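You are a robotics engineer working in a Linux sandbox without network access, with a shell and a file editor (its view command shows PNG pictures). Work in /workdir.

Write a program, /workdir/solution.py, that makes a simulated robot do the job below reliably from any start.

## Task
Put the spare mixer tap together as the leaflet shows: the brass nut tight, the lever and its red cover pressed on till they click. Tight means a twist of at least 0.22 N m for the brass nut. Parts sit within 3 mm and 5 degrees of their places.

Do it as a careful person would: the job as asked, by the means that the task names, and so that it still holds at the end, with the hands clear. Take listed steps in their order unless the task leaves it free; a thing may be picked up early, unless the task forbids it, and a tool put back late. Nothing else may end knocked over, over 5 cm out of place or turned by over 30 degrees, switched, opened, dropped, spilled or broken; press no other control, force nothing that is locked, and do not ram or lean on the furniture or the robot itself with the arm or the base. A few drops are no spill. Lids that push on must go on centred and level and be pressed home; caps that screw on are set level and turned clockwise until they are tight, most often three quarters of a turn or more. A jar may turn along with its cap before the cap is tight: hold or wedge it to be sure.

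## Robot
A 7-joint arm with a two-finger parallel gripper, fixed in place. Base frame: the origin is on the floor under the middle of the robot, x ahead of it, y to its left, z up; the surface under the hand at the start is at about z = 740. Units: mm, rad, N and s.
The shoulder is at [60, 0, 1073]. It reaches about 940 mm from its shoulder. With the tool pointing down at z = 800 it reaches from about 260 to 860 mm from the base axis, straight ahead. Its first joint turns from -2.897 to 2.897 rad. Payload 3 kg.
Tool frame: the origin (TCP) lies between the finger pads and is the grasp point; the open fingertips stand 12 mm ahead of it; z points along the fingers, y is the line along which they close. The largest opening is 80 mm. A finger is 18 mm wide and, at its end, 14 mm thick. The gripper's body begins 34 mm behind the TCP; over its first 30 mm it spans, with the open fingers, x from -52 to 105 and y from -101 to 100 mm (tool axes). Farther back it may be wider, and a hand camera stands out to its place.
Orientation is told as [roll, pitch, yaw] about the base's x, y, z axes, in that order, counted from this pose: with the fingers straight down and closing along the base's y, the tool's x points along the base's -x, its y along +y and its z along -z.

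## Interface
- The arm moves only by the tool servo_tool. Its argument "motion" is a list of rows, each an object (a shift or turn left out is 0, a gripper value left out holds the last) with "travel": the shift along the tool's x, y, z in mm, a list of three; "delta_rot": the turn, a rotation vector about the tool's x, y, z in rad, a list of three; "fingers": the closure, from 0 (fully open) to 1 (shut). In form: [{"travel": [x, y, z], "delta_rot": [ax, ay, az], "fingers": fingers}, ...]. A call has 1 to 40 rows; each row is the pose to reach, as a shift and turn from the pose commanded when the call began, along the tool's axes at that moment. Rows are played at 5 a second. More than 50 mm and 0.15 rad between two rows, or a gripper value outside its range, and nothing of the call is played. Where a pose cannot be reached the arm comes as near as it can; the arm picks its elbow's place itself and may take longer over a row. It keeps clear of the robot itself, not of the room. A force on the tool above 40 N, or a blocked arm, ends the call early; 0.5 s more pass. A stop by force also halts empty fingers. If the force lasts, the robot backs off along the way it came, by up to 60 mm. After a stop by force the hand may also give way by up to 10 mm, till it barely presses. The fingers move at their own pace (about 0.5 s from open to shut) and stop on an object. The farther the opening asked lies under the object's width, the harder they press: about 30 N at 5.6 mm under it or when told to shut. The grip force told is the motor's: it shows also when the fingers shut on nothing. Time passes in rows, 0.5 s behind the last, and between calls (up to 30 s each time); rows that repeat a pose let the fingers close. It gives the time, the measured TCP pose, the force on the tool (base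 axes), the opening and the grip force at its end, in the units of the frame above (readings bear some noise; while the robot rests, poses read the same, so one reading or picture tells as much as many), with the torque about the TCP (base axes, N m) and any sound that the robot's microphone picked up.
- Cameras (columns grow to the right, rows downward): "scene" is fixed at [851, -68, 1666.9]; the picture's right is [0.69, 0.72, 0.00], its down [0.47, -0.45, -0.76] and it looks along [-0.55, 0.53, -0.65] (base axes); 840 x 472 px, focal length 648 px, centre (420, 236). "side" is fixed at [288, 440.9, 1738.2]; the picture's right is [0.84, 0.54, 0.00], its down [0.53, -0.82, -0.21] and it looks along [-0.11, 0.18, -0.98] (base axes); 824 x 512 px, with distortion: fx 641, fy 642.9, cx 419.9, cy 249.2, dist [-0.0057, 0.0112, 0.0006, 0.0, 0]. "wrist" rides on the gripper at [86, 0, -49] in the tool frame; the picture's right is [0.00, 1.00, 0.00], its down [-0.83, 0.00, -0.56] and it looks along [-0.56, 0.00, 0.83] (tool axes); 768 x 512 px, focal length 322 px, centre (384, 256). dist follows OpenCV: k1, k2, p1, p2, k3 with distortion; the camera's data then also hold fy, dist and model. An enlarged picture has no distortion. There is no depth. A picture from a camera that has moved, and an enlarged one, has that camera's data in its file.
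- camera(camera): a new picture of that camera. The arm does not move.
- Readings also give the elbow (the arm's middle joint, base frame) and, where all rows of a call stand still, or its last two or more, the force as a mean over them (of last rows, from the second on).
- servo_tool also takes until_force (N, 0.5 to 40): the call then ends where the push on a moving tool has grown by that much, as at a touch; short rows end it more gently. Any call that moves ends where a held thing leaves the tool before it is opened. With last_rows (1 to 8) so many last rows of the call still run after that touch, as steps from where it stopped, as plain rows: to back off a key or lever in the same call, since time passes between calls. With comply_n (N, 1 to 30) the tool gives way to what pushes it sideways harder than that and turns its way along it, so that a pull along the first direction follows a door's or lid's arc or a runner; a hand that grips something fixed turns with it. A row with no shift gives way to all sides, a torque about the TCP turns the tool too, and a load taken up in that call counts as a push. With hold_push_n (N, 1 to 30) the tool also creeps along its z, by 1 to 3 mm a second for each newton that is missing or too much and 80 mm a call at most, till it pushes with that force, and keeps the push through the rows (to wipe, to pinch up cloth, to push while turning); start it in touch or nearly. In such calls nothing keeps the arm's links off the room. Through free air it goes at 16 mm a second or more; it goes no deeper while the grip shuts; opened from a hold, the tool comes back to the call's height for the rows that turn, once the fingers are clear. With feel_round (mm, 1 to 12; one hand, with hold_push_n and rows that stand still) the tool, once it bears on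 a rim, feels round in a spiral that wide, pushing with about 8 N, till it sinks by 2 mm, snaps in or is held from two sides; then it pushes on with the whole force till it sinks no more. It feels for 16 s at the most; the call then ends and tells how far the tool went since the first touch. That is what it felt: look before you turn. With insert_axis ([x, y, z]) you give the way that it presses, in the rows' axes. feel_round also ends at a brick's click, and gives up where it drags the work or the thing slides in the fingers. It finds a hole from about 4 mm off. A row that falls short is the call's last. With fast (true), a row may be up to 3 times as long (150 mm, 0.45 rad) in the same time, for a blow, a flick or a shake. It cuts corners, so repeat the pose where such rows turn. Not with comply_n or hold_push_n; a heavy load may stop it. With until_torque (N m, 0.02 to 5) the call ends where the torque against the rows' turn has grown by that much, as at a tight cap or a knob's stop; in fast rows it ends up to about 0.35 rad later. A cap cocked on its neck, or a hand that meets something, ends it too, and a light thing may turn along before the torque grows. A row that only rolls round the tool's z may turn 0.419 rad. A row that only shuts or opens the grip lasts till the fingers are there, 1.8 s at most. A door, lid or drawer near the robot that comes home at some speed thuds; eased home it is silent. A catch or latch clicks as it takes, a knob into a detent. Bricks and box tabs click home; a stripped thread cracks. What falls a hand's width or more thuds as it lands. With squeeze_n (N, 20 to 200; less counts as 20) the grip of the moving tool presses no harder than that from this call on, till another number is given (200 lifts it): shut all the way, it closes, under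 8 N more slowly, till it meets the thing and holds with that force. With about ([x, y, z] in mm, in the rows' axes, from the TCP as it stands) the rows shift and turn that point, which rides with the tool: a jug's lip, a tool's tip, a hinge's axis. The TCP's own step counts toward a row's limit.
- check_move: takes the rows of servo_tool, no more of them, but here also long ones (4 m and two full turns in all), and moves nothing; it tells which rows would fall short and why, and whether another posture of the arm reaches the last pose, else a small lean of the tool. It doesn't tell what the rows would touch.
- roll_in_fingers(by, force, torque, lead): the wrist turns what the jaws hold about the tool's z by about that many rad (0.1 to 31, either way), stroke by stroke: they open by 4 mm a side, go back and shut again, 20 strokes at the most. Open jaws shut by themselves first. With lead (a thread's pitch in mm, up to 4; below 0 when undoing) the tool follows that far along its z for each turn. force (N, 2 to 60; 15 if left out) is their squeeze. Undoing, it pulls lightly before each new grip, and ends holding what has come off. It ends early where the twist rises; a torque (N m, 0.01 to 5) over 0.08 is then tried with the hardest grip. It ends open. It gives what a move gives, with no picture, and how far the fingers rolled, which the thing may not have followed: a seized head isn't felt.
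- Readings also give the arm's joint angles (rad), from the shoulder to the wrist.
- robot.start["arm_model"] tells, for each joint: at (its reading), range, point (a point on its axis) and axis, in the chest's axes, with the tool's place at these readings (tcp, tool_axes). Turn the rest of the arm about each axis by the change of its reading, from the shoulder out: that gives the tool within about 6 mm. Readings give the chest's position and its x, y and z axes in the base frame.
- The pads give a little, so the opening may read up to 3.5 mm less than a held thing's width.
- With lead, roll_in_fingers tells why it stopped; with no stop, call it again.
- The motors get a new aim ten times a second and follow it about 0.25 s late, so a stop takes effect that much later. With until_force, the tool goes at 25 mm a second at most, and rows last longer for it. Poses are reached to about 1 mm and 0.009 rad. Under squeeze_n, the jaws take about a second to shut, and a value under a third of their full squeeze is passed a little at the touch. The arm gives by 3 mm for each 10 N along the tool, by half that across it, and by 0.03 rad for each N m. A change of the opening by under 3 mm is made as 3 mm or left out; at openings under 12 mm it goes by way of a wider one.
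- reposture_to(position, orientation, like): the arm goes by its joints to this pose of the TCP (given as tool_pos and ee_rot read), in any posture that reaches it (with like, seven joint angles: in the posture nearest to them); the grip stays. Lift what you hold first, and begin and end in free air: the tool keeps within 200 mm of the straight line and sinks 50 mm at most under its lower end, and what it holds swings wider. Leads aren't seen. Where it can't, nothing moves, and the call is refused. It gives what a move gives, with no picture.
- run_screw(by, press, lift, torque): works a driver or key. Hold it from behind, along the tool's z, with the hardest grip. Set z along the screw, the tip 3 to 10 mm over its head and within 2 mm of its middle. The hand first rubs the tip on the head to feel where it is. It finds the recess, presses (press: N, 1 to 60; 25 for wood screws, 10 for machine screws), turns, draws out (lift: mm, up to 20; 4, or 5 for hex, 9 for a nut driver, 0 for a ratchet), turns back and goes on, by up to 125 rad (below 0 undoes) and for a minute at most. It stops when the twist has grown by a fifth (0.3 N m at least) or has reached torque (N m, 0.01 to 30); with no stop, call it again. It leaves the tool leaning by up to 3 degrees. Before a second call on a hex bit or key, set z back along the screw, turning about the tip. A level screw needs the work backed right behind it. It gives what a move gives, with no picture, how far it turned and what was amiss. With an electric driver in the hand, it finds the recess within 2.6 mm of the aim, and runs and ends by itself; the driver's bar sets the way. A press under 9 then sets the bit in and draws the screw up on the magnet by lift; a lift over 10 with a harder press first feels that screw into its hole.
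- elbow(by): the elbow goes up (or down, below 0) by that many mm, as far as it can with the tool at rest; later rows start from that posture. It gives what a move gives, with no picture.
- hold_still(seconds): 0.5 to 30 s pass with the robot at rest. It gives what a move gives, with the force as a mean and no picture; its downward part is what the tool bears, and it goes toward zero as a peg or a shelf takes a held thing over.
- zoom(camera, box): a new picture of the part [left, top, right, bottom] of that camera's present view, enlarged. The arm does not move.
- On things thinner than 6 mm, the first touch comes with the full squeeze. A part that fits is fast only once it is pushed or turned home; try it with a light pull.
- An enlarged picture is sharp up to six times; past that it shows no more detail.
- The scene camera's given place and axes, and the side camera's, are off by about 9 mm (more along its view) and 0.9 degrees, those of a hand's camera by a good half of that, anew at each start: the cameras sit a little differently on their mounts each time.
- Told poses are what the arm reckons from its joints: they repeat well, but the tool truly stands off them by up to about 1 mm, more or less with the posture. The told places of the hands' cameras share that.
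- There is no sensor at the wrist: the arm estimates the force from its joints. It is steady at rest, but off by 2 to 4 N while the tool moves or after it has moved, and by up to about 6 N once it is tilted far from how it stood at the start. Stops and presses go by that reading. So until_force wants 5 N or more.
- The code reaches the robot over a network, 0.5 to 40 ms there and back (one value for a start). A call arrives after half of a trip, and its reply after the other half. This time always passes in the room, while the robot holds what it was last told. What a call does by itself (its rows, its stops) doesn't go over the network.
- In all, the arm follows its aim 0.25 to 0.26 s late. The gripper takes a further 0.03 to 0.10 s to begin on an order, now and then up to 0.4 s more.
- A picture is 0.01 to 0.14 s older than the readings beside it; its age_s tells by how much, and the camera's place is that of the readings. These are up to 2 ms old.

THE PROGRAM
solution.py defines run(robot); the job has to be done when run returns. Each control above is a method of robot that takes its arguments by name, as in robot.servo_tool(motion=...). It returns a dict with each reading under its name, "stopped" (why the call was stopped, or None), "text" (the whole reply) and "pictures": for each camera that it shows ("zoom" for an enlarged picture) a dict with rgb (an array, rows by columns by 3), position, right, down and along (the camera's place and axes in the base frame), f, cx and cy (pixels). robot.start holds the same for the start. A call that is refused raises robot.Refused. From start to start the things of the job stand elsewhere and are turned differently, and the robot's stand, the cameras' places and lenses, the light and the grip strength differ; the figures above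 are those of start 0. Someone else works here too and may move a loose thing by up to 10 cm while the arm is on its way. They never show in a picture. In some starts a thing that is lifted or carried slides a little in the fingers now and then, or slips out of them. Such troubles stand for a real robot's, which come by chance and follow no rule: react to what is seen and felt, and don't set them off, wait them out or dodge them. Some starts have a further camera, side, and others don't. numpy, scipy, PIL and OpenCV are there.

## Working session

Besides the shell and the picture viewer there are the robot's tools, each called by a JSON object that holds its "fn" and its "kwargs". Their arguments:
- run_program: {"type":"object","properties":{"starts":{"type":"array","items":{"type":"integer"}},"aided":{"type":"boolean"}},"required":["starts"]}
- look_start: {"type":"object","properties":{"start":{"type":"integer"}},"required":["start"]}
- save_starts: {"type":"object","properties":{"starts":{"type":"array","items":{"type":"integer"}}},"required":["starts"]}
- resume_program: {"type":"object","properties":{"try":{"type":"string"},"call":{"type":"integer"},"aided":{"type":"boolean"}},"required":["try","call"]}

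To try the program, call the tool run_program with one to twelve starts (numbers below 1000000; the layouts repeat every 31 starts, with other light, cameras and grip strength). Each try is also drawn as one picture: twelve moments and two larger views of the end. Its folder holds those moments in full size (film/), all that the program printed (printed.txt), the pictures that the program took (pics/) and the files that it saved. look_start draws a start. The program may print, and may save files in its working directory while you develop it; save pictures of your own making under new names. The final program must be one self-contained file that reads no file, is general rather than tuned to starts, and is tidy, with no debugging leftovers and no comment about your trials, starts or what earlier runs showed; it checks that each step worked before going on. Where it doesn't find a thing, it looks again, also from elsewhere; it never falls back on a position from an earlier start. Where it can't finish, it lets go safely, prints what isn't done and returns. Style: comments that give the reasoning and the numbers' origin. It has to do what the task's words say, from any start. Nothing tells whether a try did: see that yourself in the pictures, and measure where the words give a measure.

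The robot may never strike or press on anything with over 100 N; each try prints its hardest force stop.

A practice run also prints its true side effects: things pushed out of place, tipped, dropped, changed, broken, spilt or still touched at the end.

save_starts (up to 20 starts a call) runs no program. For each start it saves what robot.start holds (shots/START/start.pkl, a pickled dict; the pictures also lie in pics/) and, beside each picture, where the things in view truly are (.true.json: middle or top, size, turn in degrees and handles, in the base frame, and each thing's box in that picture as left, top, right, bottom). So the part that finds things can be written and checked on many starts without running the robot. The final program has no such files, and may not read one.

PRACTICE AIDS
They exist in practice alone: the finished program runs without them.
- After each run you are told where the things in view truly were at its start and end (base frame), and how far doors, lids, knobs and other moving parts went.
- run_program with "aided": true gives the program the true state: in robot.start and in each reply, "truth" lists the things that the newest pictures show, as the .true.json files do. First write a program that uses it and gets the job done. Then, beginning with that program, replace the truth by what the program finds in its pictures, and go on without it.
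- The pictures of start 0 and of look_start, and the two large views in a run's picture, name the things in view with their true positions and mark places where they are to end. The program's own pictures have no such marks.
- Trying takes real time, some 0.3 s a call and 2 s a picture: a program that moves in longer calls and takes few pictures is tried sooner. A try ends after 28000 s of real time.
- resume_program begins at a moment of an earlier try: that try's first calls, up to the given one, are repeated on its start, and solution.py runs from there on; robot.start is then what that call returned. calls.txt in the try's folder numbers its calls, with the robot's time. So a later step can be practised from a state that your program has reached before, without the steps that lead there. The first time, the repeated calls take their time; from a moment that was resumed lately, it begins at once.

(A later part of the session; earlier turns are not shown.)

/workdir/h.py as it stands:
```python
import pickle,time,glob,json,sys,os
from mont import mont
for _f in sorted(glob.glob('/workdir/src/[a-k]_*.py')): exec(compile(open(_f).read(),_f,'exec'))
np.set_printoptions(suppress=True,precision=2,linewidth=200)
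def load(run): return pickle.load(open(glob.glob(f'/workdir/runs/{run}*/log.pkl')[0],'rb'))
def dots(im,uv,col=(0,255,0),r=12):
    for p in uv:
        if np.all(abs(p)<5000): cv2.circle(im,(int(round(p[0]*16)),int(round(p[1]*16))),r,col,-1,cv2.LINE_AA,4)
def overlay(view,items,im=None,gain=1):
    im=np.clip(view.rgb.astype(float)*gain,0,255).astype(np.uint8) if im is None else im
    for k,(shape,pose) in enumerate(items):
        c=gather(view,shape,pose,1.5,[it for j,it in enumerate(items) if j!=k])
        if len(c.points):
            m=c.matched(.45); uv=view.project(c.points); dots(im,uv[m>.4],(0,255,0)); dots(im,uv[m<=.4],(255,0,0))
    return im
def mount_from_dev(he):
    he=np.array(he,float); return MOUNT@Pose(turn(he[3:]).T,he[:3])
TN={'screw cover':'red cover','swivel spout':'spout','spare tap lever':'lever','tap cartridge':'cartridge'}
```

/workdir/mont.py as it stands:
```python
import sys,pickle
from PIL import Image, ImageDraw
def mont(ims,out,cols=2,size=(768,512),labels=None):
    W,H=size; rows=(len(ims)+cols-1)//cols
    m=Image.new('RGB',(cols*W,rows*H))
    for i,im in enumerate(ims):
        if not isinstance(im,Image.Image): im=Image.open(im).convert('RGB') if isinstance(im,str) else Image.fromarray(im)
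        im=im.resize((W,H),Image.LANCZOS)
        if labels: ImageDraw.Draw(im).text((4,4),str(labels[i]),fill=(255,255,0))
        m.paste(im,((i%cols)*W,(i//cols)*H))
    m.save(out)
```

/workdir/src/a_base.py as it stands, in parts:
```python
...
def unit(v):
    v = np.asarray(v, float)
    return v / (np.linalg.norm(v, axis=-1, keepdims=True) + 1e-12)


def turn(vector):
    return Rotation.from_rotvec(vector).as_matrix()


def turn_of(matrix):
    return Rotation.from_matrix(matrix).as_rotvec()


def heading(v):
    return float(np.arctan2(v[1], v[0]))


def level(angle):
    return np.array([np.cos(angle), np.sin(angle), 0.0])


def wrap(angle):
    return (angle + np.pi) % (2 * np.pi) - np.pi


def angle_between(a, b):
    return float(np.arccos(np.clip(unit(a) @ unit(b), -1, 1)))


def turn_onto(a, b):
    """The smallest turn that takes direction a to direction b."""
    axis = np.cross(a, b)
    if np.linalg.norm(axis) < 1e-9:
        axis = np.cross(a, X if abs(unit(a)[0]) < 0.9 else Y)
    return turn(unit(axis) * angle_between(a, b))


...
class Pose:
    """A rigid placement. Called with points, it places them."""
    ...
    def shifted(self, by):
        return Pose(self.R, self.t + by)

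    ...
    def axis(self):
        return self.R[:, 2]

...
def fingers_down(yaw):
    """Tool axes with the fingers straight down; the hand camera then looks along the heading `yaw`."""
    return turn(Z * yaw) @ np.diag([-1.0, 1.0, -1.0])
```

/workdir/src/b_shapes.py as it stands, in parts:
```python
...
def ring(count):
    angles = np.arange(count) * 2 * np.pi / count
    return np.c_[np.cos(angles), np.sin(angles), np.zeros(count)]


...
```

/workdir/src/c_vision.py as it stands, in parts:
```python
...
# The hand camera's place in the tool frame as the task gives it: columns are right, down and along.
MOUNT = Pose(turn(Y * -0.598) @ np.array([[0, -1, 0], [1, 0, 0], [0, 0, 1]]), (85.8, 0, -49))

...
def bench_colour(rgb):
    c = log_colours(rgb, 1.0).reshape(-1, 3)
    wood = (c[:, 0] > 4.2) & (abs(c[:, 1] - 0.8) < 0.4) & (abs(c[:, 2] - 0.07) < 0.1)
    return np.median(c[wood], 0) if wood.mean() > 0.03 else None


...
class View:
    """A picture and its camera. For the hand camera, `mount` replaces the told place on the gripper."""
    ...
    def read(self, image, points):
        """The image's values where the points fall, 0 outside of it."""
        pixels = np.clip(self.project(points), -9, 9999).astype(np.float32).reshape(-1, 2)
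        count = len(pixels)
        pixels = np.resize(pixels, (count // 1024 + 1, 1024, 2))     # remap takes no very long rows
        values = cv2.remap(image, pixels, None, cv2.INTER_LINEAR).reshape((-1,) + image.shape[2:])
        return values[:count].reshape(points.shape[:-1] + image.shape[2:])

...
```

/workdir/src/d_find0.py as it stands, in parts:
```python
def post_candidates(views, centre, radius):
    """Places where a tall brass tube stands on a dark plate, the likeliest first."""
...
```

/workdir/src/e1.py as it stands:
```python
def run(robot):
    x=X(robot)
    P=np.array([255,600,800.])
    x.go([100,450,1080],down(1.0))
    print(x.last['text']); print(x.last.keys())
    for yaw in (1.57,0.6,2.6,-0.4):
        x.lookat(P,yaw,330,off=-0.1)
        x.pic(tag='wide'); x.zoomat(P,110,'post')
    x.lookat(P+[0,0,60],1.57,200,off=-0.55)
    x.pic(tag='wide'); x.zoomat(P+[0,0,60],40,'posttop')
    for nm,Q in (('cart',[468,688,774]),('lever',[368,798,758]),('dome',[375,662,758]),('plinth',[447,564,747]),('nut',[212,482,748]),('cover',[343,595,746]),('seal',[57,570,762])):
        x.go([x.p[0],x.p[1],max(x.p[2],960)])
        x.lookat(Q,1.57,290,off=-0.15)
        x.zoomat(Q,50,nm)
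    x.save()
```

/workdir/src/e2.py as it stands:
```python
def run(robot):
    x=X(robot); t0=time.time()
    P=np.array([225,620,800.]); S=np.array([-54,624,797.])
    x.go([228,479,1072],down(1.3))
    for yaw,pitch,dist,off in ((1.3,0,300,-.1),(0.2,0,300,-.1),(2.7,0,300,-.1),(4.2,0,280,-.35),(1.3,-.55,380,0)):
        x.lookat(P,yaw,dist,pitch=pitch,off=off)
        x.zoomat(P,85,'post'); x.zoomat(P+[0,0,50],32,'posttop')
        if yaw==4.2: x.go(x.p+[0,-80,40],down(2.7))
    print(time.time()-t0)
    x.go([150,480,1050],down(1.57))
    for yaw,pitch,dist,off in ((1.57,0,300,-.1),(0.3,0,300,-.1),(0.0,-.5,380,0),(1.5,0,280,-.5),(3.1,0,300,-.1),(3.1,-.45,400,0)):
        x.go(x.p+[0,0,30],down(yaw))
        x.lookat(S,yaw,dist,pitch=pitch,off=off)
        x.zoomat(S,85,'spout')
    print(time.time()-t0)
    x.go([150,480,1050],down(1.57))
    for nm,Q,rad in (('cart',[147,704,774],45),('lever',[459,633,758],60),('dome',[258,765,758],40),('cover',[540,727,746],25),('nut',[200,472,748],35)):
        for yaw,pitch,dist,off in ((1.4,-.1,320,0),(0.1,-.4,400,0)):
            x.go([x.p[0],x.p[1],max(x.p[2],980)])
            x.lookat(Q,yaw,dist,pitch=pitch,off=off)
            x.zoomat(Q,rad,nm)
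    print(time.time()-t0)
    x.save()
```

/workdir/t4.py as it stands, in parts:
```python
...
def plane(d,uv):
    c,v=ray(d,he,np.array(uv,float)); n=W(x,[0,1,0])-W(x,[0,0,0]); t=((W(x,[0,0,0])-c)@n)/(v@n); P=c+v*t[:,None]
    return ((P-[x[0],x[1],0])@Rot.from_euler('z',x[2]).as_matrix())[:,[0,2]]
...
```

View /workdir/pics/a.png

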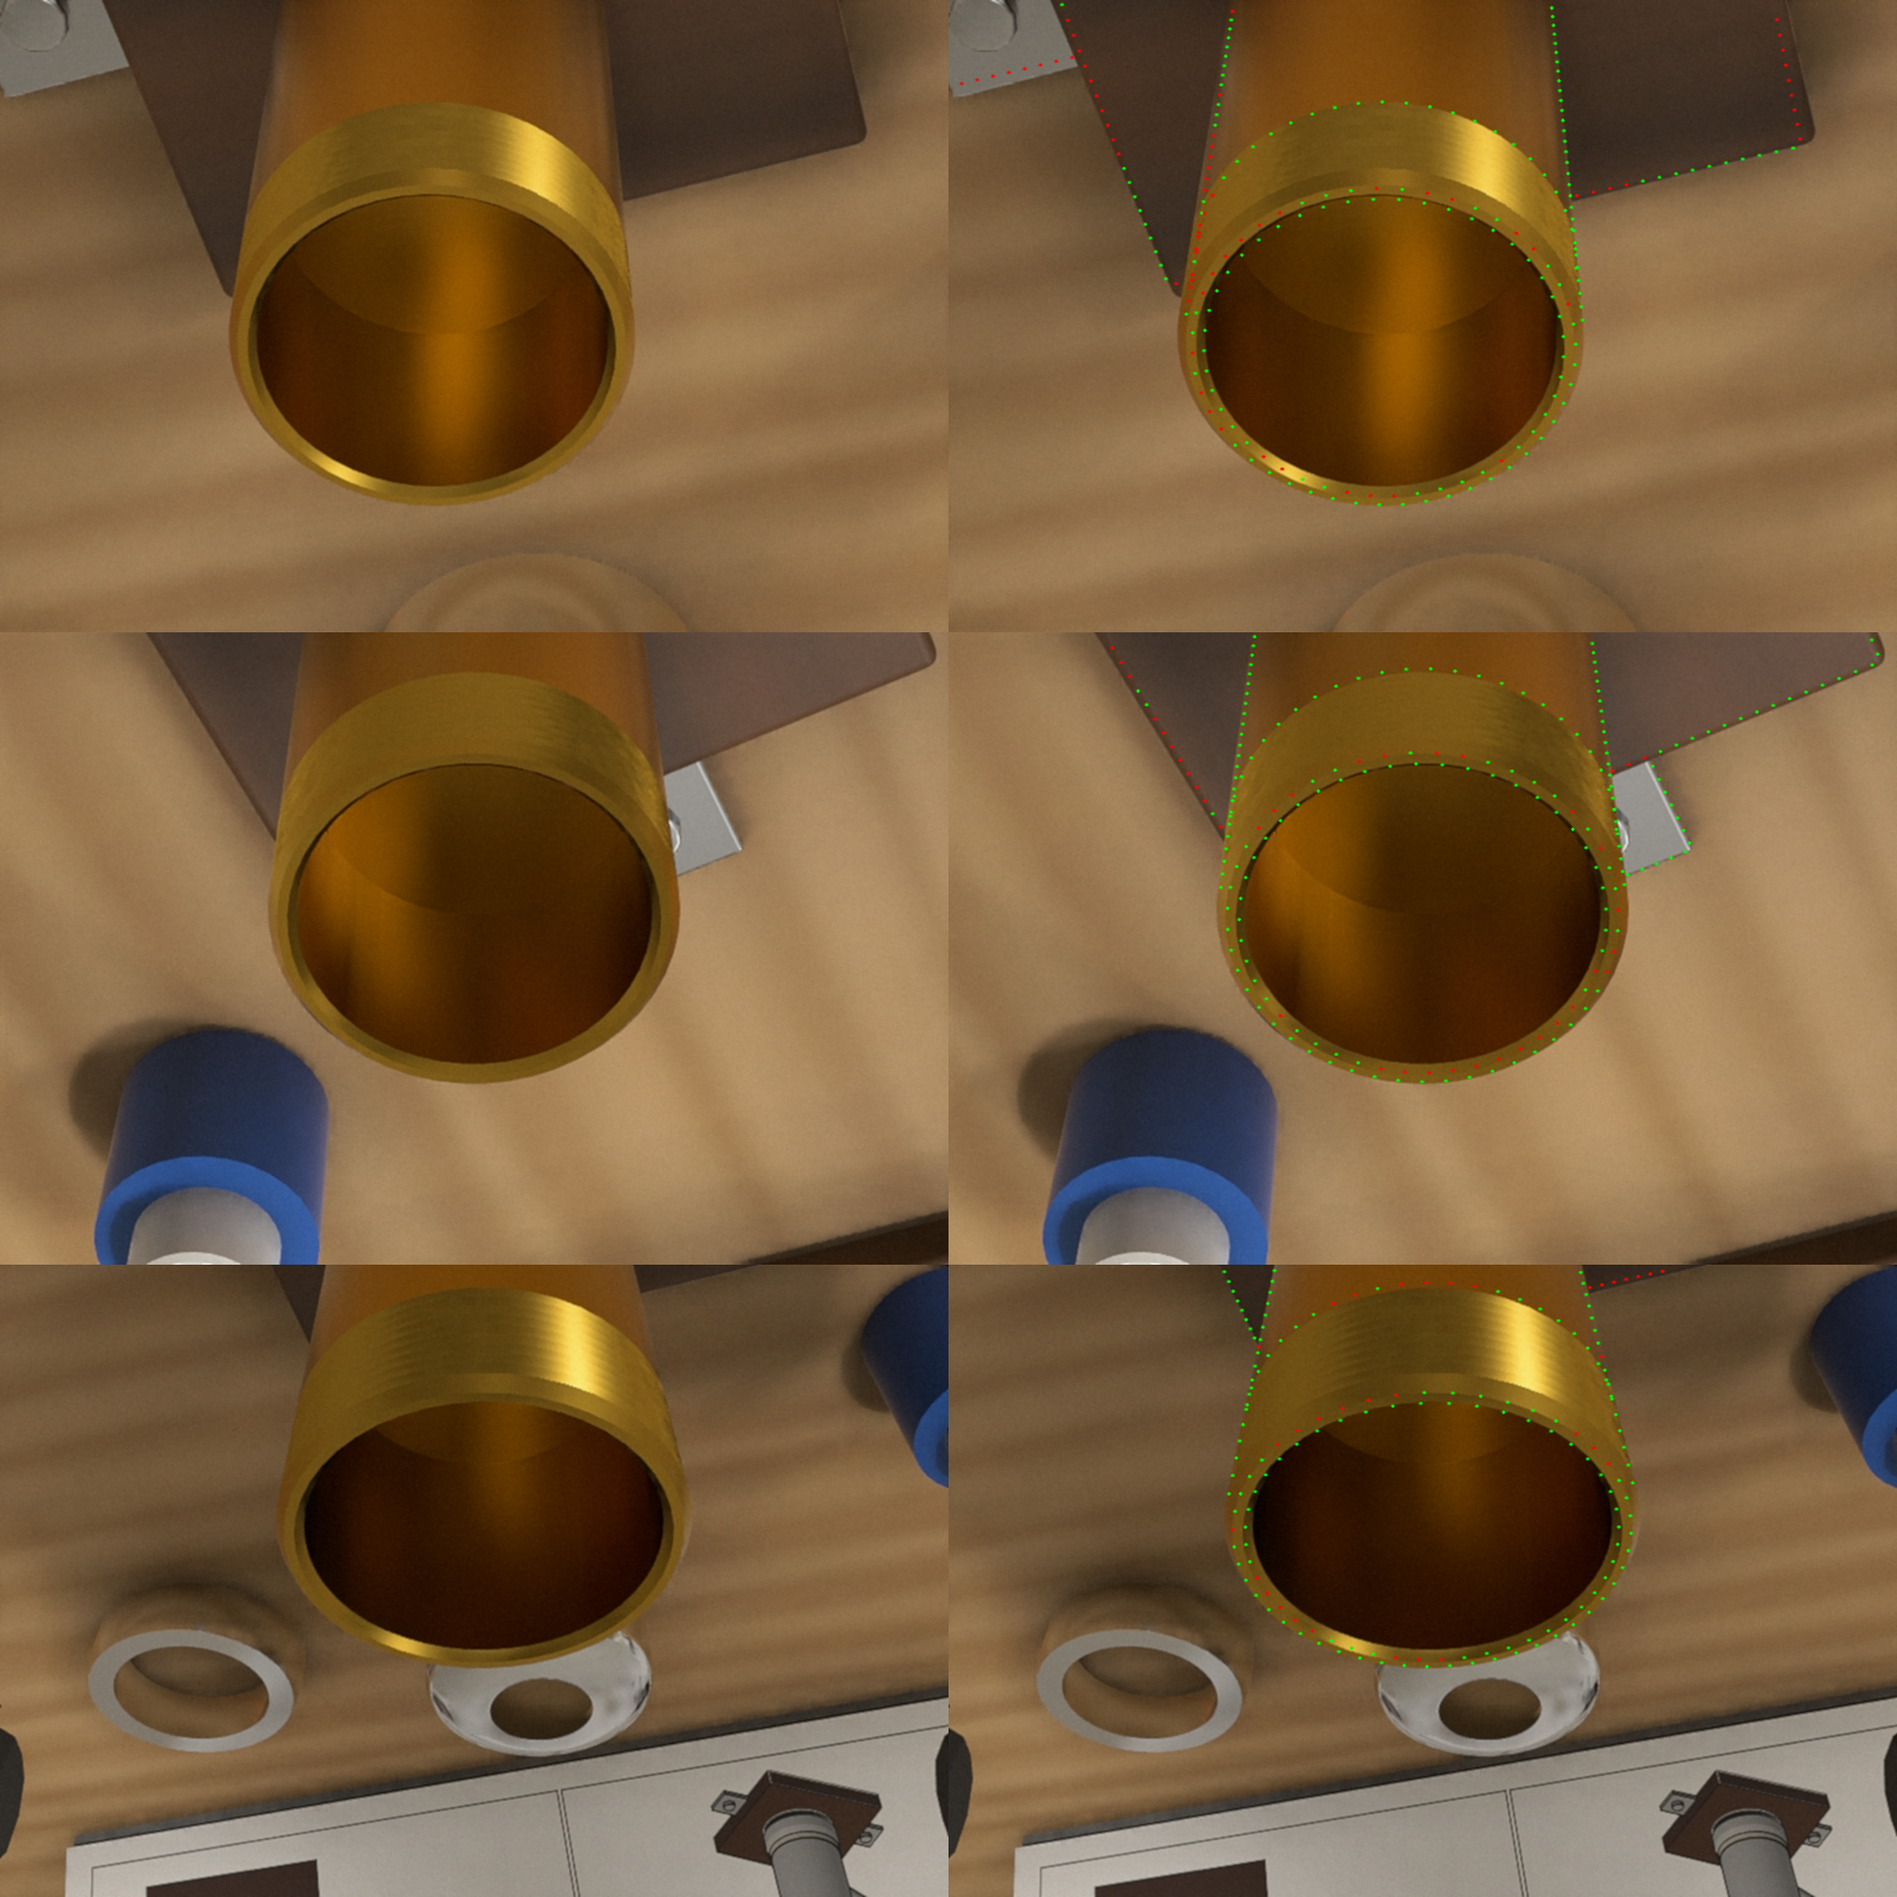

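```bash
cd /workdir; cut -c1-230 runs/005_start9/printed.txt | head -70; python - <<'E'
import pickle,pprint
st=pickle.load(open('/workdir/shots/9/start.pkl','rb')); pprint.pprint(st['arm_model'],width=200); print(st['text'][:1500])
E
```

```text
go [400 450 900] -> [400.1, 450.0, 900.0] [-0.002, -0.002, 1.003] F [-0.7, 1.2, 1.4] T [-0.17, -0.23, 0.24] w 80.1 0.2 stop None q [0.984, 0.29, -0.059, 2.168, 0.023, 0.682, -0.096] [] []
grip 0.375 49.9 0.0 [-0.6, 1.1, 1.2] None
grip 0.6875 25.1 0.1 [-0.7, 1.2, 1.3] None
grip 1 0.0 22.8 [-0.8, 1.1, 1.3] None
go [400 450 765] -> [399.2, 450.4, 765.3] [-0.002, -0.002, 1.003] F [-1.2, 1.8, -1.5] T [-0.28, -0.07, 0.29] w 0.0 22.5 stop None q [0.99, 0.592, -0.058, 2.133, 0.073, 0.419, -0.129] [] []
go [400 450 745] -> [399.6, 450.3, 752.0] [-0.002, -0.002, 1.003] F [-0.4, 2.1, -0.8] T [-0.29, 0.05, 0.55] w 0.0 22.7 stop stopped in row 12: the force on the tool changed by as much as was asked; the commanded pose now lies on t
clock: 10.8
tool_pos: [399.6, 450.3, 752.0]
ee_rot: [-0.002, -0.002, 1.003]
wrist_force: [-0.4, 2.1, -0.8]
wrist_torque: [-0.29, 0.05, 0.55]
gripper_width: 0.0
gripper_force: 22.7
joint angles: [0.984, 0.625, -0.052, 2.121, 0.075, 0.396, -0.131]
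elbow: [203.1, 206.9, 1280.8]
joints allow a turn about the tool's z of: [2.793, -4.189]
chest position: [-0.1, -0.1, 1073.0]
chest axes: [[1.0, 0.0, 0.0], [0.0, 1.0, 0.0], [0.0, 0.0, 1.0]]
stopped in row 12: the force on the tool changed by as much as was asked; the commanded pose now lies on the row's line, as far along as the tool got
go [400 450 900] -> [400.3, 449.8, 900.2] [-0.004, -0.002, 1.003] F [1.0, 2.0, -1.7] T [-0.13, -0.13, 0.08] w 79.9 0.0 stop None q [0.988, 0.29, -0.065, 2.169, 0.024, 0.682, -0.098] [] []
17.012428760528564
go [400.3 449.8 930. ] -> [400.9, 450.2, 930.0] [-0.004, -0.002, 1.003] F [-0.3, 1.2, -0.7] T [0.11, -0.09, 0.12] w 79.9 0.1 stop None q [0.986, 0.236, -0.063, 2.155, 0.017, 0.749, -0.093] [] []
go [200 474 930] -> [199.5, 473.9, 931.1] [0.002, -0.001, 1.3] F [-1.0, 2.2, -0.5] T [-0.27, -0.26, 0.33] w 79.9 0.2 stop None q [1.145, 0.056, 0.14, 2.405, -0.009, 0.681, -0.01] [] []
go [200 474 812] -> [200.1, 474.2, 811.6] [0.003, 0.0, 1.3] F [-1.3, 2.2, -0.6] T [-0.26, -0.21, 0.3] w 79.9 0.0 stop None q [1.206, 0.346, 0.068, 2.409, -0.051, 0.387, 0.017] [] []
go [200 474 757] -> [199.9, 473.4, 756.9] [0.005, -0.002, 1.3] F [0.6, 2.3, 1.1] T [-0.22, 0.09, 0.28] w 79.9 0.0 stop None q [1.216, 0.497, 0.052, 2.372, -0.077, 0.272, 0.037] [] []
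grip 1 49.5 29.3 [0.3, 2.6, 1.1] None
go [199.9 473.4 816.9] -> [200.4, 473.8, 817.3] [0.005, -0.002, 1.3] F [-1.4, 0.8, -3.9] T [-0.15, -0.07, 0.07] w 49.5 28.8 stop None q [1.19, 0.33, 0.084, 2.412, -0.058, 0.4, 0.023] [] []
go [199.9 473.4 757.4] -> [199.4, 473.2, 757.0] [0.005, -0.002, 1.3] F [-0.6, 2.5, -0.1] T [-0.15, -0.09, 0.27] w 49.5 28.9 stop None q [1.206, 0.497, 0.063, 2.374, -0.091, 0.271, 0.047] [] []
grip 0 80.1 0.1 [-0.1, 2.5, -0.5] None
go [199.9 473.4 826.9] -> [200.3, 473.9, 827.1] [0.005, -0.002, 1.3] F [0.3, 2.2, -1.6] T [-0.14, -0.06, 0.3] w 80.1 0.0 stop None q [1.171, 0.304, 0.103, 2.416, -0.063, 0.422, 0.026] [] []
go [200.3 473.9 930. ] -> [200.2, 473.8, 930.1] [0.004, -0.002, 1.3] F [-1.3, 2.6, -1.1] T [-0.35, -0.2, 0.09] w 80.1 0.0 stop None q [1.14, 0.058, 0.141, 2.405, -0.007, 0.677, -0.012] [] []
go [147 706 930] -> [147.2, 706.5, 929.2] [0.0, 0.004, 1.447] F [-0.8, 1.8, -1.7] T [-0.23, -0.23, 0.18] w 80.1 0.1 stop None q [1.323, 0.656, 0.159, 1.492, -0.115, 1.007, 0.065] [] []
go [147 706 823] -> [147.0, 706.2, 823.3] [0.0, 0.002, 1.445] F [-0.3, 2.0, -0.1] T [-0.12, -0.07, 0.07] w 80.1 0.1 stop None q [1.347, 0.817, 0.124, 1.504, -0.122, 0.831, 0.07] [] []
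go [147 706 768] -> [147.3, 707.3, 773.3] [0.002, -0.005, 1.447] F [-0.7, -0.5, 8.8] T [-0.11, -0.2, 0.22] w 80.1 0.2 stop None q [1.351, 0.915, 0.119, 1.473, -0.134, 0.757, 0.075] [] []
grip 1 33.7 28.8 [-1.6, 0.2, 7.2] None
go [147.3 707.3 833.3] -> [148.3, 706.6, 828.3] [0.002, 0.005, 1.447] F [-1.6, 1.7, -2.2] T [-0.13, -0.23, -0.01] w 33.7 29.2 stop None q [1.337, 0.812, 0.134, 1.499, -0.127, 0.843, 0.07] [] []
go [147.3 707.3 773.8] -> [146.6, 707.1, 773.5] [0.003, 0.004, 1.447] F [-0.4, 1.3, -1.5] T [-0.06, -0.17, 0.25] w 33.7 29.0 stop None q [1.344, 0.918, 0.127, 1.464, -0.141, 0.771, 0.077] [] []
grip 0 80.1 0.0 [-0.5, 1.1, -1.4] None
go [147.3 707.3 843.3] -> [147.3, 707.4, 843.2] [0.003, 0.004, 1.447] F [-2.6, 1.4, -1.4] T [-0.17, -0.61, 0.09] w 80.1 0.1 stop None q [1.328, 0.787, 0.147, 1.501, -0.134, 0.866, 0.073] [] []
go [147.3 707.4 930. ] -> [147.4, 707.1, 930.3] [0.002, 0.004, 1.447] F [-1.0, 1.3, -1.4] T [0.1, -0.29, 0.15] w 80.1 0.0 stop None q [1.314, 0.658, 0.171, 1.487, -0.12, 1.011, 0.066] [] []
go [ 26 542 930] -> [25.9, 541.9, 928.7] [0.002, -0.003, 1.447] F [-0.5, 2.4, -2.3] T [-0.31, -0.22, 0.23] w 80.1 0.0 stop None q [1.398, 0.187, 0.236, 2.236, -0.063, 0.721, 0.232] [] []
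go [ 26 542 821] -> [26.0, 541.7, 821.6] [0.003, -0.002, 1.447] F [-1.0, 1.0, -1.9] T [-0.07, -0.21, 0.25] w 80.1 0.1 stop None q [1.417, 0.421, 0.202, 2.241, -0.168, 0.49, 0.302] [] []
go [ 26 542 766] -> [25.9, 543.9, 772.1] [0.023, -0.012, 1.454] F [-0.6, 0.2, 12.1] T [-0.07, 0.87, 0.57] w 79.6 0.1 stop None q [1.449, 0.546, 0.159, 2.215, -0.169, 0.377, 0.288] [] []
grip 1 26.6 29.6 [-0.1, 0.2, 12.9] None
go [ 25.9 543.9 832.1] -> [24.7, 542.7, 826.2] [0.0, 0.002, 1.452] F [-0.3, 1.0, -2.1] T [-0.07, -0.12, 0.09] w 26.6 29.3 stop None q [1.44, 0.412, 0.185, 2.238, -0.15, 0.506, 0.288] [] []
go [ 25.9 543.9 772.6] -> [26.2, 544.2, 773.4] [0.005, 0.0, 1.454] F [-1.2, 2.1, 1.1] T [0.04, 0.08, 0.15] w 26.6 29.1 stop None q [1.456, 0.545, 0.155, 2.204, -0.194, 0.403, 0.312] [] []
grip 0 79.9 0.1 [0.3, 0.6, 1.5] None
go [ 25.9 543.9 842.1] -> [25.5, 543.5, 841.3] [-0.003, -0.002, 1.452] F [-1.0, 2.9, -2.6] T [-0.3, -0.05, 0.16] w 80.1 0.0 stop None q [1.422, 0.379, 0.202, 2.239, -0.152, 0.534, 0.288] [] []
go [ 25.5 543.5 930. ] -> [25.2, 544.0, 929.4] [-0.003, -0.002, 1.452] F [0.0, 1.6, -2.7] T [-0.08, -0.09, 0.19] w 80.1 0.2 stop None q [1.382, 0.192, 0.255, 2.225, -0.079, 0.73, 0.237] [] []
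go [258 767 930] -> [259.0, 767.0, 929.6] [0.005, 0.0, 1.295] F [0.3, 1.4, -1.4] T [-0.21, -0.11, 0.25] w 80.1 0.1 stop None q [1.267, 1.028, 0.103, 0.834, -0.087, 1.285, 0.051] [] []
go [258 767 817] -> [258.1, 766.0, 817.2] [0.005, -0.002, 1.295] F [-1.2, 2.5, -0.3] T [-0.05, -0.37, 0.17] w 80.1 0.0 stop None q [1.265, 1.166, 0.103, 0.873, -0.099, 1.107, 0.056] [] []
go [258 767 762] -> [257.7, 766.9, 762.3] [0.005, -0.002, 1.295] F [-1.1, 3.4, 0.3] T [-0.2, -0.22, 0.03] w 80.1 0.2 stop None q [1.272, 1.3, 0.099, 0.764, -0.103, 1.079, 0.052] [] []
grip 1 57.0 29.3 [-1.1, 3.7, 0.6] None
go [257.7 766.9 822.3] -> [257.6, 767.8, 822.4] [0.005, -0.002, 1.295] F [0.8, 1.9, -2.5] T [-0.12, 0.05, 0.13] w 57.0 29.2 stop None q [1.265, 1.168, 0.106, 0.855, -0.103, 1.122, 0.058] [] []
go [257.7 766.9 762.8] -> [258.1, 766.1, 762.7] [0.005, 0.0, 1.295] F [-0.3, 1.4, -1.9] T [-0.11, -0.19, 0.35] w 57.0 29.7 stop None q [1.269, 1.293, 0.105, 0.777, -0.108, 1.073, 0.054] [] []
grip 0 79.9 0.1 [-0.4, 1.3, -1.6] None
go [257.7 766.9 832.3] -> [257.4, 767.2, 832.3] [0.005, -0.002, 1.295] F [-0.3, 1.9, -1.3] T [-0.09, 0.13, 0.28] w 79.9 0.0 stop None q [1.262, 1.145, 0.113, 0.871, -0.108, 1.129, 0.059] [] []
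go [257.4 767.2 930. ] -> [256.6, 767.6, 930.7] [0.005, -0.002, 1.295] F [-0.5, 1.0, 0.1] T [-0.01, -0.14, 0.11] w 79.9 0.0 stop None q [1.26, 1.025, 0.124, 0.84, -0.105, 1.283, 0.059] [] []
go [355 764 930] -> [311.2, 764.6, 930.0] [0.003, -0.003, 1.248] F [-0.6, 1.1, -0.6] T [-0.22, -0.16, 0.33] w 79.9 0.0 stop None q [1.229, 1.272, 0.108, 0.386, -0.101, 1.482, 0.019] [] []
go [355 764 810] -> [328.1, 761.7, 879.1] [0.003, -0.003, 1.25] F [0.0, 2.0, -0.6] T [-0.19, -0.2, 0.2] w 79.9 0.0 stop None q [1.21, 1.326, 0.093, 0.415, -0.087, 1.4, -0.003] [] []
go [355 764 755] -> [335.7, 759.9, 844.8] [-0.004, -0.009, 1.25] F [0.0, 2.1, -1.7] T [-0.21, -0.14, 0.12] w 79.9 0.1 stop None q [1.213, 1.307, 0.035, 0.538, -0.038, 1.288, -0.017] [] []
grip 1 0.0 20.4 [0.1, 2.0, -1.9] None
go [335.7 759.9 904.8] -> [335.1, 760.0, 904.3] [-0.004, -0.01, 1.25] F [-0.6, 1.1, -2.7] T [-0.01, -0.12, 0.18] w 0.0 20.3 stop None q [1.213, 1.236, 0.038, 0.518, -0.04, 1.379, -0.017] [] []
go [335.7 759.9 845.3] -> [335.8, 759.5, 845.4] [-0.004, -0.009, 1.25] F [-0.3, 1.2, -0.8] T [-0.16, -0.13, 0.18] w 0.0 20.4 stop None q [1.21, 1.29, 0.04, 0.567, -0.044, 1.274, -0.016] [] []
grip 0 79.9 0.0 [-0.3, 1.3, -0.7] None
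go [335.7 759.9 914.8] -> [336.0, 759.1, 915.0] [-0.004, -0.01, 1.25] F [0.3, 2.3, -2.9] T [-0.32, -0.19, 0.2] w 79.9 0.0 stop None q [1.218, 1.225, 0.014, 0.508, -0.016, 1.398, -0.023] [] []
go [336.  759.1 930. ] -> [335.3, 758.1, 929.5] [-0.004, -0.009, 1.25] F [-1.7, 1.4, -2.9] T [-0.08, -0.4, 0.17] w 79.9 0.0 stop None q [1.22, 1.216, 0.014, 0.489, -0.016, 1.426, -0.023] [] []
go [231.3 619.  930. ] -> [231.8, 621.4, 930.8] [0.007, -0.002, 1.292] F [-0.7, 1.8, -1.6] T [-0.03, -0.16, 0.26] w 79.9 0.0 stop None q [1.246, 0.445, 0.058, 1.829, -0.024, 0.867, 0.023] [] []
go [231.3 619.  885. ] -> [231.0, 618.7, 884.9] [0.007, 0.0, 1.292] F [-0.3, 2.4, -1.1] T [-0.23, -0.01, 0.23] w 79.9 0.1 stop None q [1.272, 0.51, 0.03, 1.857, -0.01, 0.775, 0.014] [] []
grip 1 0.0 23.0 [-0.3, 2.4, -1.2] None
{'at': [1.20969, -0.11956, 0.02286, 2.20522, 0.0007, 1.05156, 1.22784],
 'axis': [[0.0, 0.0, 1.0], [-0.9355, 0.3533, 0.0], [-0.0421, -0.1116, 0.9929], [-0.9433, 0.3319, -0.0027], [0.2901, 0.8205, -0.4925], [-0.9432, 0.3322, -0.0022], [0.0035, 0.0033, -1.0]],
 'point': [[60.0, 0.0, 0.0], [60.0, 0.0, 0.0], [46.7, -35.3, 313.7], [73.8, 42.0, 323.6], [198.5, 395.5, 206.3], [198.5, 395.5, 206.3], [228.2, 478.8, 99.6]],
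 'range': [[-2.86234, 2.86234], [-1.72788, 1.72788], [-2.86234, 2.86234], [0.10472, 3.03687], [-2.86234, 2.86234], [-0.57596, 3.12414], [-3.64774, 2.07694]],
 'slides': [False, False, False, False, False, False, False],
 'tcp': [228.5, 479.2, -0.4],
 'tool_axes': [[-1.0, -0.0043, -0.0035], [-0.0043, 1.0, 0.0033], [0.0035, 0.0033, -1.0]]}
clock: 0.0
tool_pos: [228.7, 479.0, 1072.5]
ee_rot: [0.003, -0.004, 0.004]
wrist_force: [0.0, 0.0, 0.0]
wrist_torque: [0.0, 0.0, 0.0]
gripper_width: 80.1
gripper_force: 0.0
joint angles: [1.21, -0.12, 0.023, 2.206, 0.0, 1.052, 1.229]
elbow: [73.9, 41.8, 1397.1]
chest position: [-0.1, -0.1, 1073.0]
chest axes: [[1.0, -0.0004, 0.0], [0.0004, 1.0, 0.0], [0.0, 0.0, 1.0]]
```

```bash
cd /workdir; ls runs/005_start9 runs/005_start9/film; cat > t15.py <<'E'
exec(open('h.py').read())
for run in ('003','004','005'):
    L=[d for d in load(run) if d['cam']=='wrist']
    A=np.vstack([np.c_[np.eye(3),d['R']] for d in L]); b=np.concatenate([d['position']-d['p'] for d in L])
    x=np.linalg.lstsq(np.vstack([A,[0,0,0,0,0,1]]),np.r_[b,-49],rcond=None)[0]; print(x,np.std(A@x-b))
    W=np.array([turn_of(np.c_[d['right'],d['down'],d['along']]@MOUNT.R.T@d['R'].T) for d in L])*1000
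    A=np.vstack([np.c_[np.eye(3)[:,:2],d['R']] for d in L]); x=np.linalg.lstsq(A,W.ravel(),rcond=None)[0]; print(x,np.std(A@x-W.ravel()))
print(L[0]['position'],L[0]['right'])
E
python t15.py
```

```text
runs/005_start9:
calls.txt
film
film.png
log.pkl
pics
printed.txt
solution.py

runs/005_start9/film:
00_0s.png
01_5s.png
02_17s.png
03_22s.png
04_34s.png
05_40s.png
06_52s.png
07_58s.png
08_70s.png
09_76s.png
10_88s.png
11_93s.png
[  0.53   1.    -0.2   86.05   0.03 -49.  ] 0.1355211136392465
[-0.14 -0.59  0.12  0.5  -0.5 ] 0.6027746083514285
[  0.86   0.54   0.08  86.01   0.03 -48.83] 0.15496848721163528
[ 0.44 -1.29  0.07  0.96 -0.26] 0.6137788556945083
[  0.84   1.02  -0.11  86.33  -0.23 -49.  ] 0.17036464940584511
[ 1.    0.24  1.28  1.16 -0.27] 0.5570093404115741
[354.6 378.1 948.7] [-0.84  0.54 -0.  ]
```

```bash
cd /workdir; sed -i 's/(85.8, 0, -49))/(86, 0, -49))/' src/c_vision.py; mkdir -p exp; mv src/e1.py src/e2.py src/e3.py src/xlib.py exp/
cat > src/e_arm.py <<'E'


# --------------------------------------------------------------------------------------------------- arm

SHOULDER = np.array([60.0, 0.0, 1073.0])


def bearing(place):
    return heading(place - SHOULDER)


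def swing_of(pose):
    """The hand's turn against the arm's plane. Joint 7 allows -2.08 to 3.65 rad of it."""
    upright = turn_onto(pose.axis, -Z) @ pose.R
    return wrap(heading(-upright[:, 0]) - bearing(pose.t) - 0.785) + 0.785


def hand_pose(place, swing=0.0, lean=(0, 0, 0)):
    return Pose(turn(lean) @ fingers_down(bearing(place) + swing), place)


def stretch(pose):
    """How far the wrist lies from the shoulder; the arm is straight at 719.

    By the arm model the wrist lies 207 behind the TCP and 88 off the tool's axis.
    """
    flange = pose.t - 207 * pose.axis - SHOULDER
    return float(np.linalg.norm(flange - 88 * unit(flange - (flange @ pose.axis) * pose.axis)))


def poses_between(start, goal, stride, spin):
    """Rows from one pose to another that speed up and slow down gently and keep joint 7 within its range."""
    swings = swing_of(start), swing_of(goal)
    leans = [turn_of(turn_onto(-Z, p.axis)) for p in (start, goal)]
    yaw = bearing(start.t) + swings[0]
    yaw_change = wrap(bearing(goal.t) - bearing(start.t)) + swings[1] - swings[0]
    rows = max(np.linalg.norm(goal.t - start.t) / stride,
               (abs(yaw_change) + np.linalg.norm(leans[1] - leans[0])) / spin)
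    speeds = np.ones(int(np.ceil(rows + 1e-6)))
    if rows > 2:
        speeds = np.r_[0.4, speeds[1:], 0.6, 0.25]
    return [Pose(turn(leans[0] + s * (leans[1] - leans[0])) @ fingers_down(yaw + s * yaw_change),
                 start.t + s * (goal.t - start.t)) for s in np.cumsum(speeds) / speeds.sum()]


class Arm:
    """The robot's calls, in terms of poses in the base frame."""

    def __init__(self, robot):
        self.robot = robot
        self.bias = np.zeros(3)         # the told TCP stands a little off the one that the camera's place gives
        self.mount = MOUNT
        self.bench = None
        self.note(robot.start)

    def note(self, reply):
        self.reply = reply
        self.tool = Pose(Rotation.from_euler('xyz', reply['ee_rot']).as_matrix() @ fingers_down(0),
                         reply['tool_pos'] + self.bias)
        self.opening = reply['gripper_width']
        self.force = np.array(reply['wrist_force'])
        self.stopped = reply['stopped']

    def play(self, poses, opening=None, **options):
        """Moves through the poses. True if nothing stopped the move."""
        grip = {} if opening is None else {'fingers': float(np.clip(1 - opening / 80, 0, 1))}
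        while poses:
            steps = [self.tool.inv() @ p for p in poses[:40]]
            count = next((k for k, s in enumerate(steps) if np.linalg.norm(turn_of(s.R)) > 2.9), 40)
            rows = [dict(travel=s.t.tolist(), delta_rot=turn_of(s.R).tolist(), **grip) for s in steps[:count]]
            self.note(self.robot.servo_tool(motion=rows, **options))
            if self.stopped:
                return False
            poses = poses[count:]
        return True

    def go(self, *goals, stride=45.0, spin=0.135, **options):
        poses = [self.tool]
        for goal in goals:
            poses += poses_between(poses[-1], goal, stride, spin)
        return self.play(poses[1:] + poses[-1:], **options)

    def shift(self, by, **options):
        return self.go(self.tool.shifted(np.array(by, float)), **options)

    def settle(self, goal, within=0.3):
        """Friction leaves the arm up to a millimetre short; a few small moves take that out."""
        for _ in range(4):
            if np.linalg.norm(goal.t - self.tool.t) < within and angle_between(goal.axis, self.tool.axis) < 0.004:
                return
            self.go(goal, stride=10)

    def grip(self, opening, rows=3, **options):
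        self.play([self.tool] * rows, opening, **options)

    def look(self, box=None):
        """A view from the hand camera: all of it, or the box (left, top, right, bottom) enlarged."""
        if box is None:
            picture = self.robot.camera(camera='wrist')['pictures']['wrist']
        else:
            picture = self.robot.zoom(camera='wrist', box=[int(round(b)) for b in box])['pictures']['zoom']
        view = View(picture, self.bench, self.mount, self.opening)
        self.bias = self.bias + view.tool.t - self.tool.t
        self.tool = view.tool
        return view

    def look_at(self, points, margin):
        """An enlarged view that holds the points with a margin in mm round them."""
        lens = self.robot.start['pictures']['wrist']
        size = np.array(lens['rgb'].shape[1::-1])
        q = (self.tool @ self.mount).inv()(points).reshape(-1, 3)
        depth = np.maximum(q[:, 2:], 30)
        low = np.clip(size / 2 + lens['f'] * ((q[:, :2] - margin) / depth).min(0), 0, size)
        high = np.clip(size / 2 + lens['f'] * ((q[:, :2] + margin) / depth).max(0), 0, size)
        half = size / 2 * np.clip(((high - low) / size).max(), 1 / 6, 1)       # sharp up to six times
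        middle = np.clip((low + high) / 2, half, size - half)
        return self.look(np.r_[middle - half, middle + half])
E
cat > exp/spy.py <<'E'


import pickle, time
np.set_printoptions(suppress=True, precision=2, linewidth=200)
class Spy:
    def __init__(s, robot):
        s.r = robot; s.start = robot.start; s.Refused = robot.Refused; s.log = []; s.last = robot.start; s.n = 0; s.tag = ''; s.quiet = False
    def __getattr__(s, name):
        def call(**k):
            s.n += 1
            r = getattr(s.r, name)(**k)
            if name in ('camera', 'zoom'):
                for p in r['pictures'].values():
                    d = dict(p); d.update(tag=s.tag, w=s.last['gripper_width'], truth=r.get('truth'), n=s.n, cam=k['camera'], pos=s.last['tool_pos'], rot=s.last['ee_rot']); s.log.append(d)
                print(f'  [{s.n}] pic {len(s.log)-1} {s.tag}')
            elif 'tool_pos' in r and name != 'check_move':
                s.last = r
                known = ('clock','tool_pos','ee_rot','wrist_','gripper_','joint','elbow','chest')
                extra = ' | '.join(l for l in r['text'].split('\n') if not l.startswith(known))
                o = {a: b for a, b in k.items() if a != 'motion'}
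                if not s.quiet or extra: print(f"  [{s.n}] {name[:5]} t{r['clock']} {len(k.get('motion', []))} {o or ''} {r['tool_pos']} {r['ee_rot']} F{r['wrist_force']} T{r['wrist_torque']} w{r['gripper_width']}/{r['gripper_force']} {extra}")
            else: print(f'  [{s.n}]', name, r['text'])
            return r
        return call
    def save(s): pickle.dump(s.log, open('log.pkl', 'wb'))
E
cat > exp/e4.py <<'E'

def run(robot):
    spy = Spy(robot); t0 = time.time()
    try:
        arm = Arm(spy)
        arm.bench = bench_colour(robot.start['pictures']['wrist']['rgb'])
        p = robot.start['pictures']['scene']
        post = post_candidates([View(p, bench_colour(p['rgb']))], [300, 300], 900)[0][0]
        views = []
        for az, r in ((28, 520), (20, 350), (0, 350), (0, 560), (-20, 350), (-28, 520)):
            arm.go(hand_pose(SHOULDER * [1, 1, 0] + level(bearing(post) + np.radians(az)) * (r + 86) + Z * (TABLE + 340)))
            spy.tag = 'survey'; views.append(arm.look([106, 0, 661, 370]))
        post = post_candidates(views, post, 90)[0][0]; print(post)
        for sw in (-1.6, 0, 1.6, 3.1):
            arm.go(hand_pose(post + Z * 175, sw))
            spy.tag = 'post'; arm.look_at(post + np.vstack([ring(12) * 60, ring(12) * 22 + Z * 115]), 8)
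            if abs(sw) == 1.6:
                spy.tag = 'fingers'; arm.look([150, 330, 618, 510])
        for goal in (hand_pose(SHOULDER * [1, 1, 0] + level(bearing(post)) * 850 + Z * 1000, 3.1), hand_pose(post + Z * 200, 3.0)):
            s = arm.tool.inv() @ goal
            r = spy.check_move(motion=[dict(travel=s.t.tolist(), delta_rot=turn_of(s.R).tolist())]); print({k: v for k, v in r.items() if k != 'text'})
    finally:
        spy.save(); print('real', time.time() - t0)
E
cat src/[a-e]_*.py exp/spy.py exp/e4.py > solution.py; python -c "import solution"
```

```text
(no output)
```

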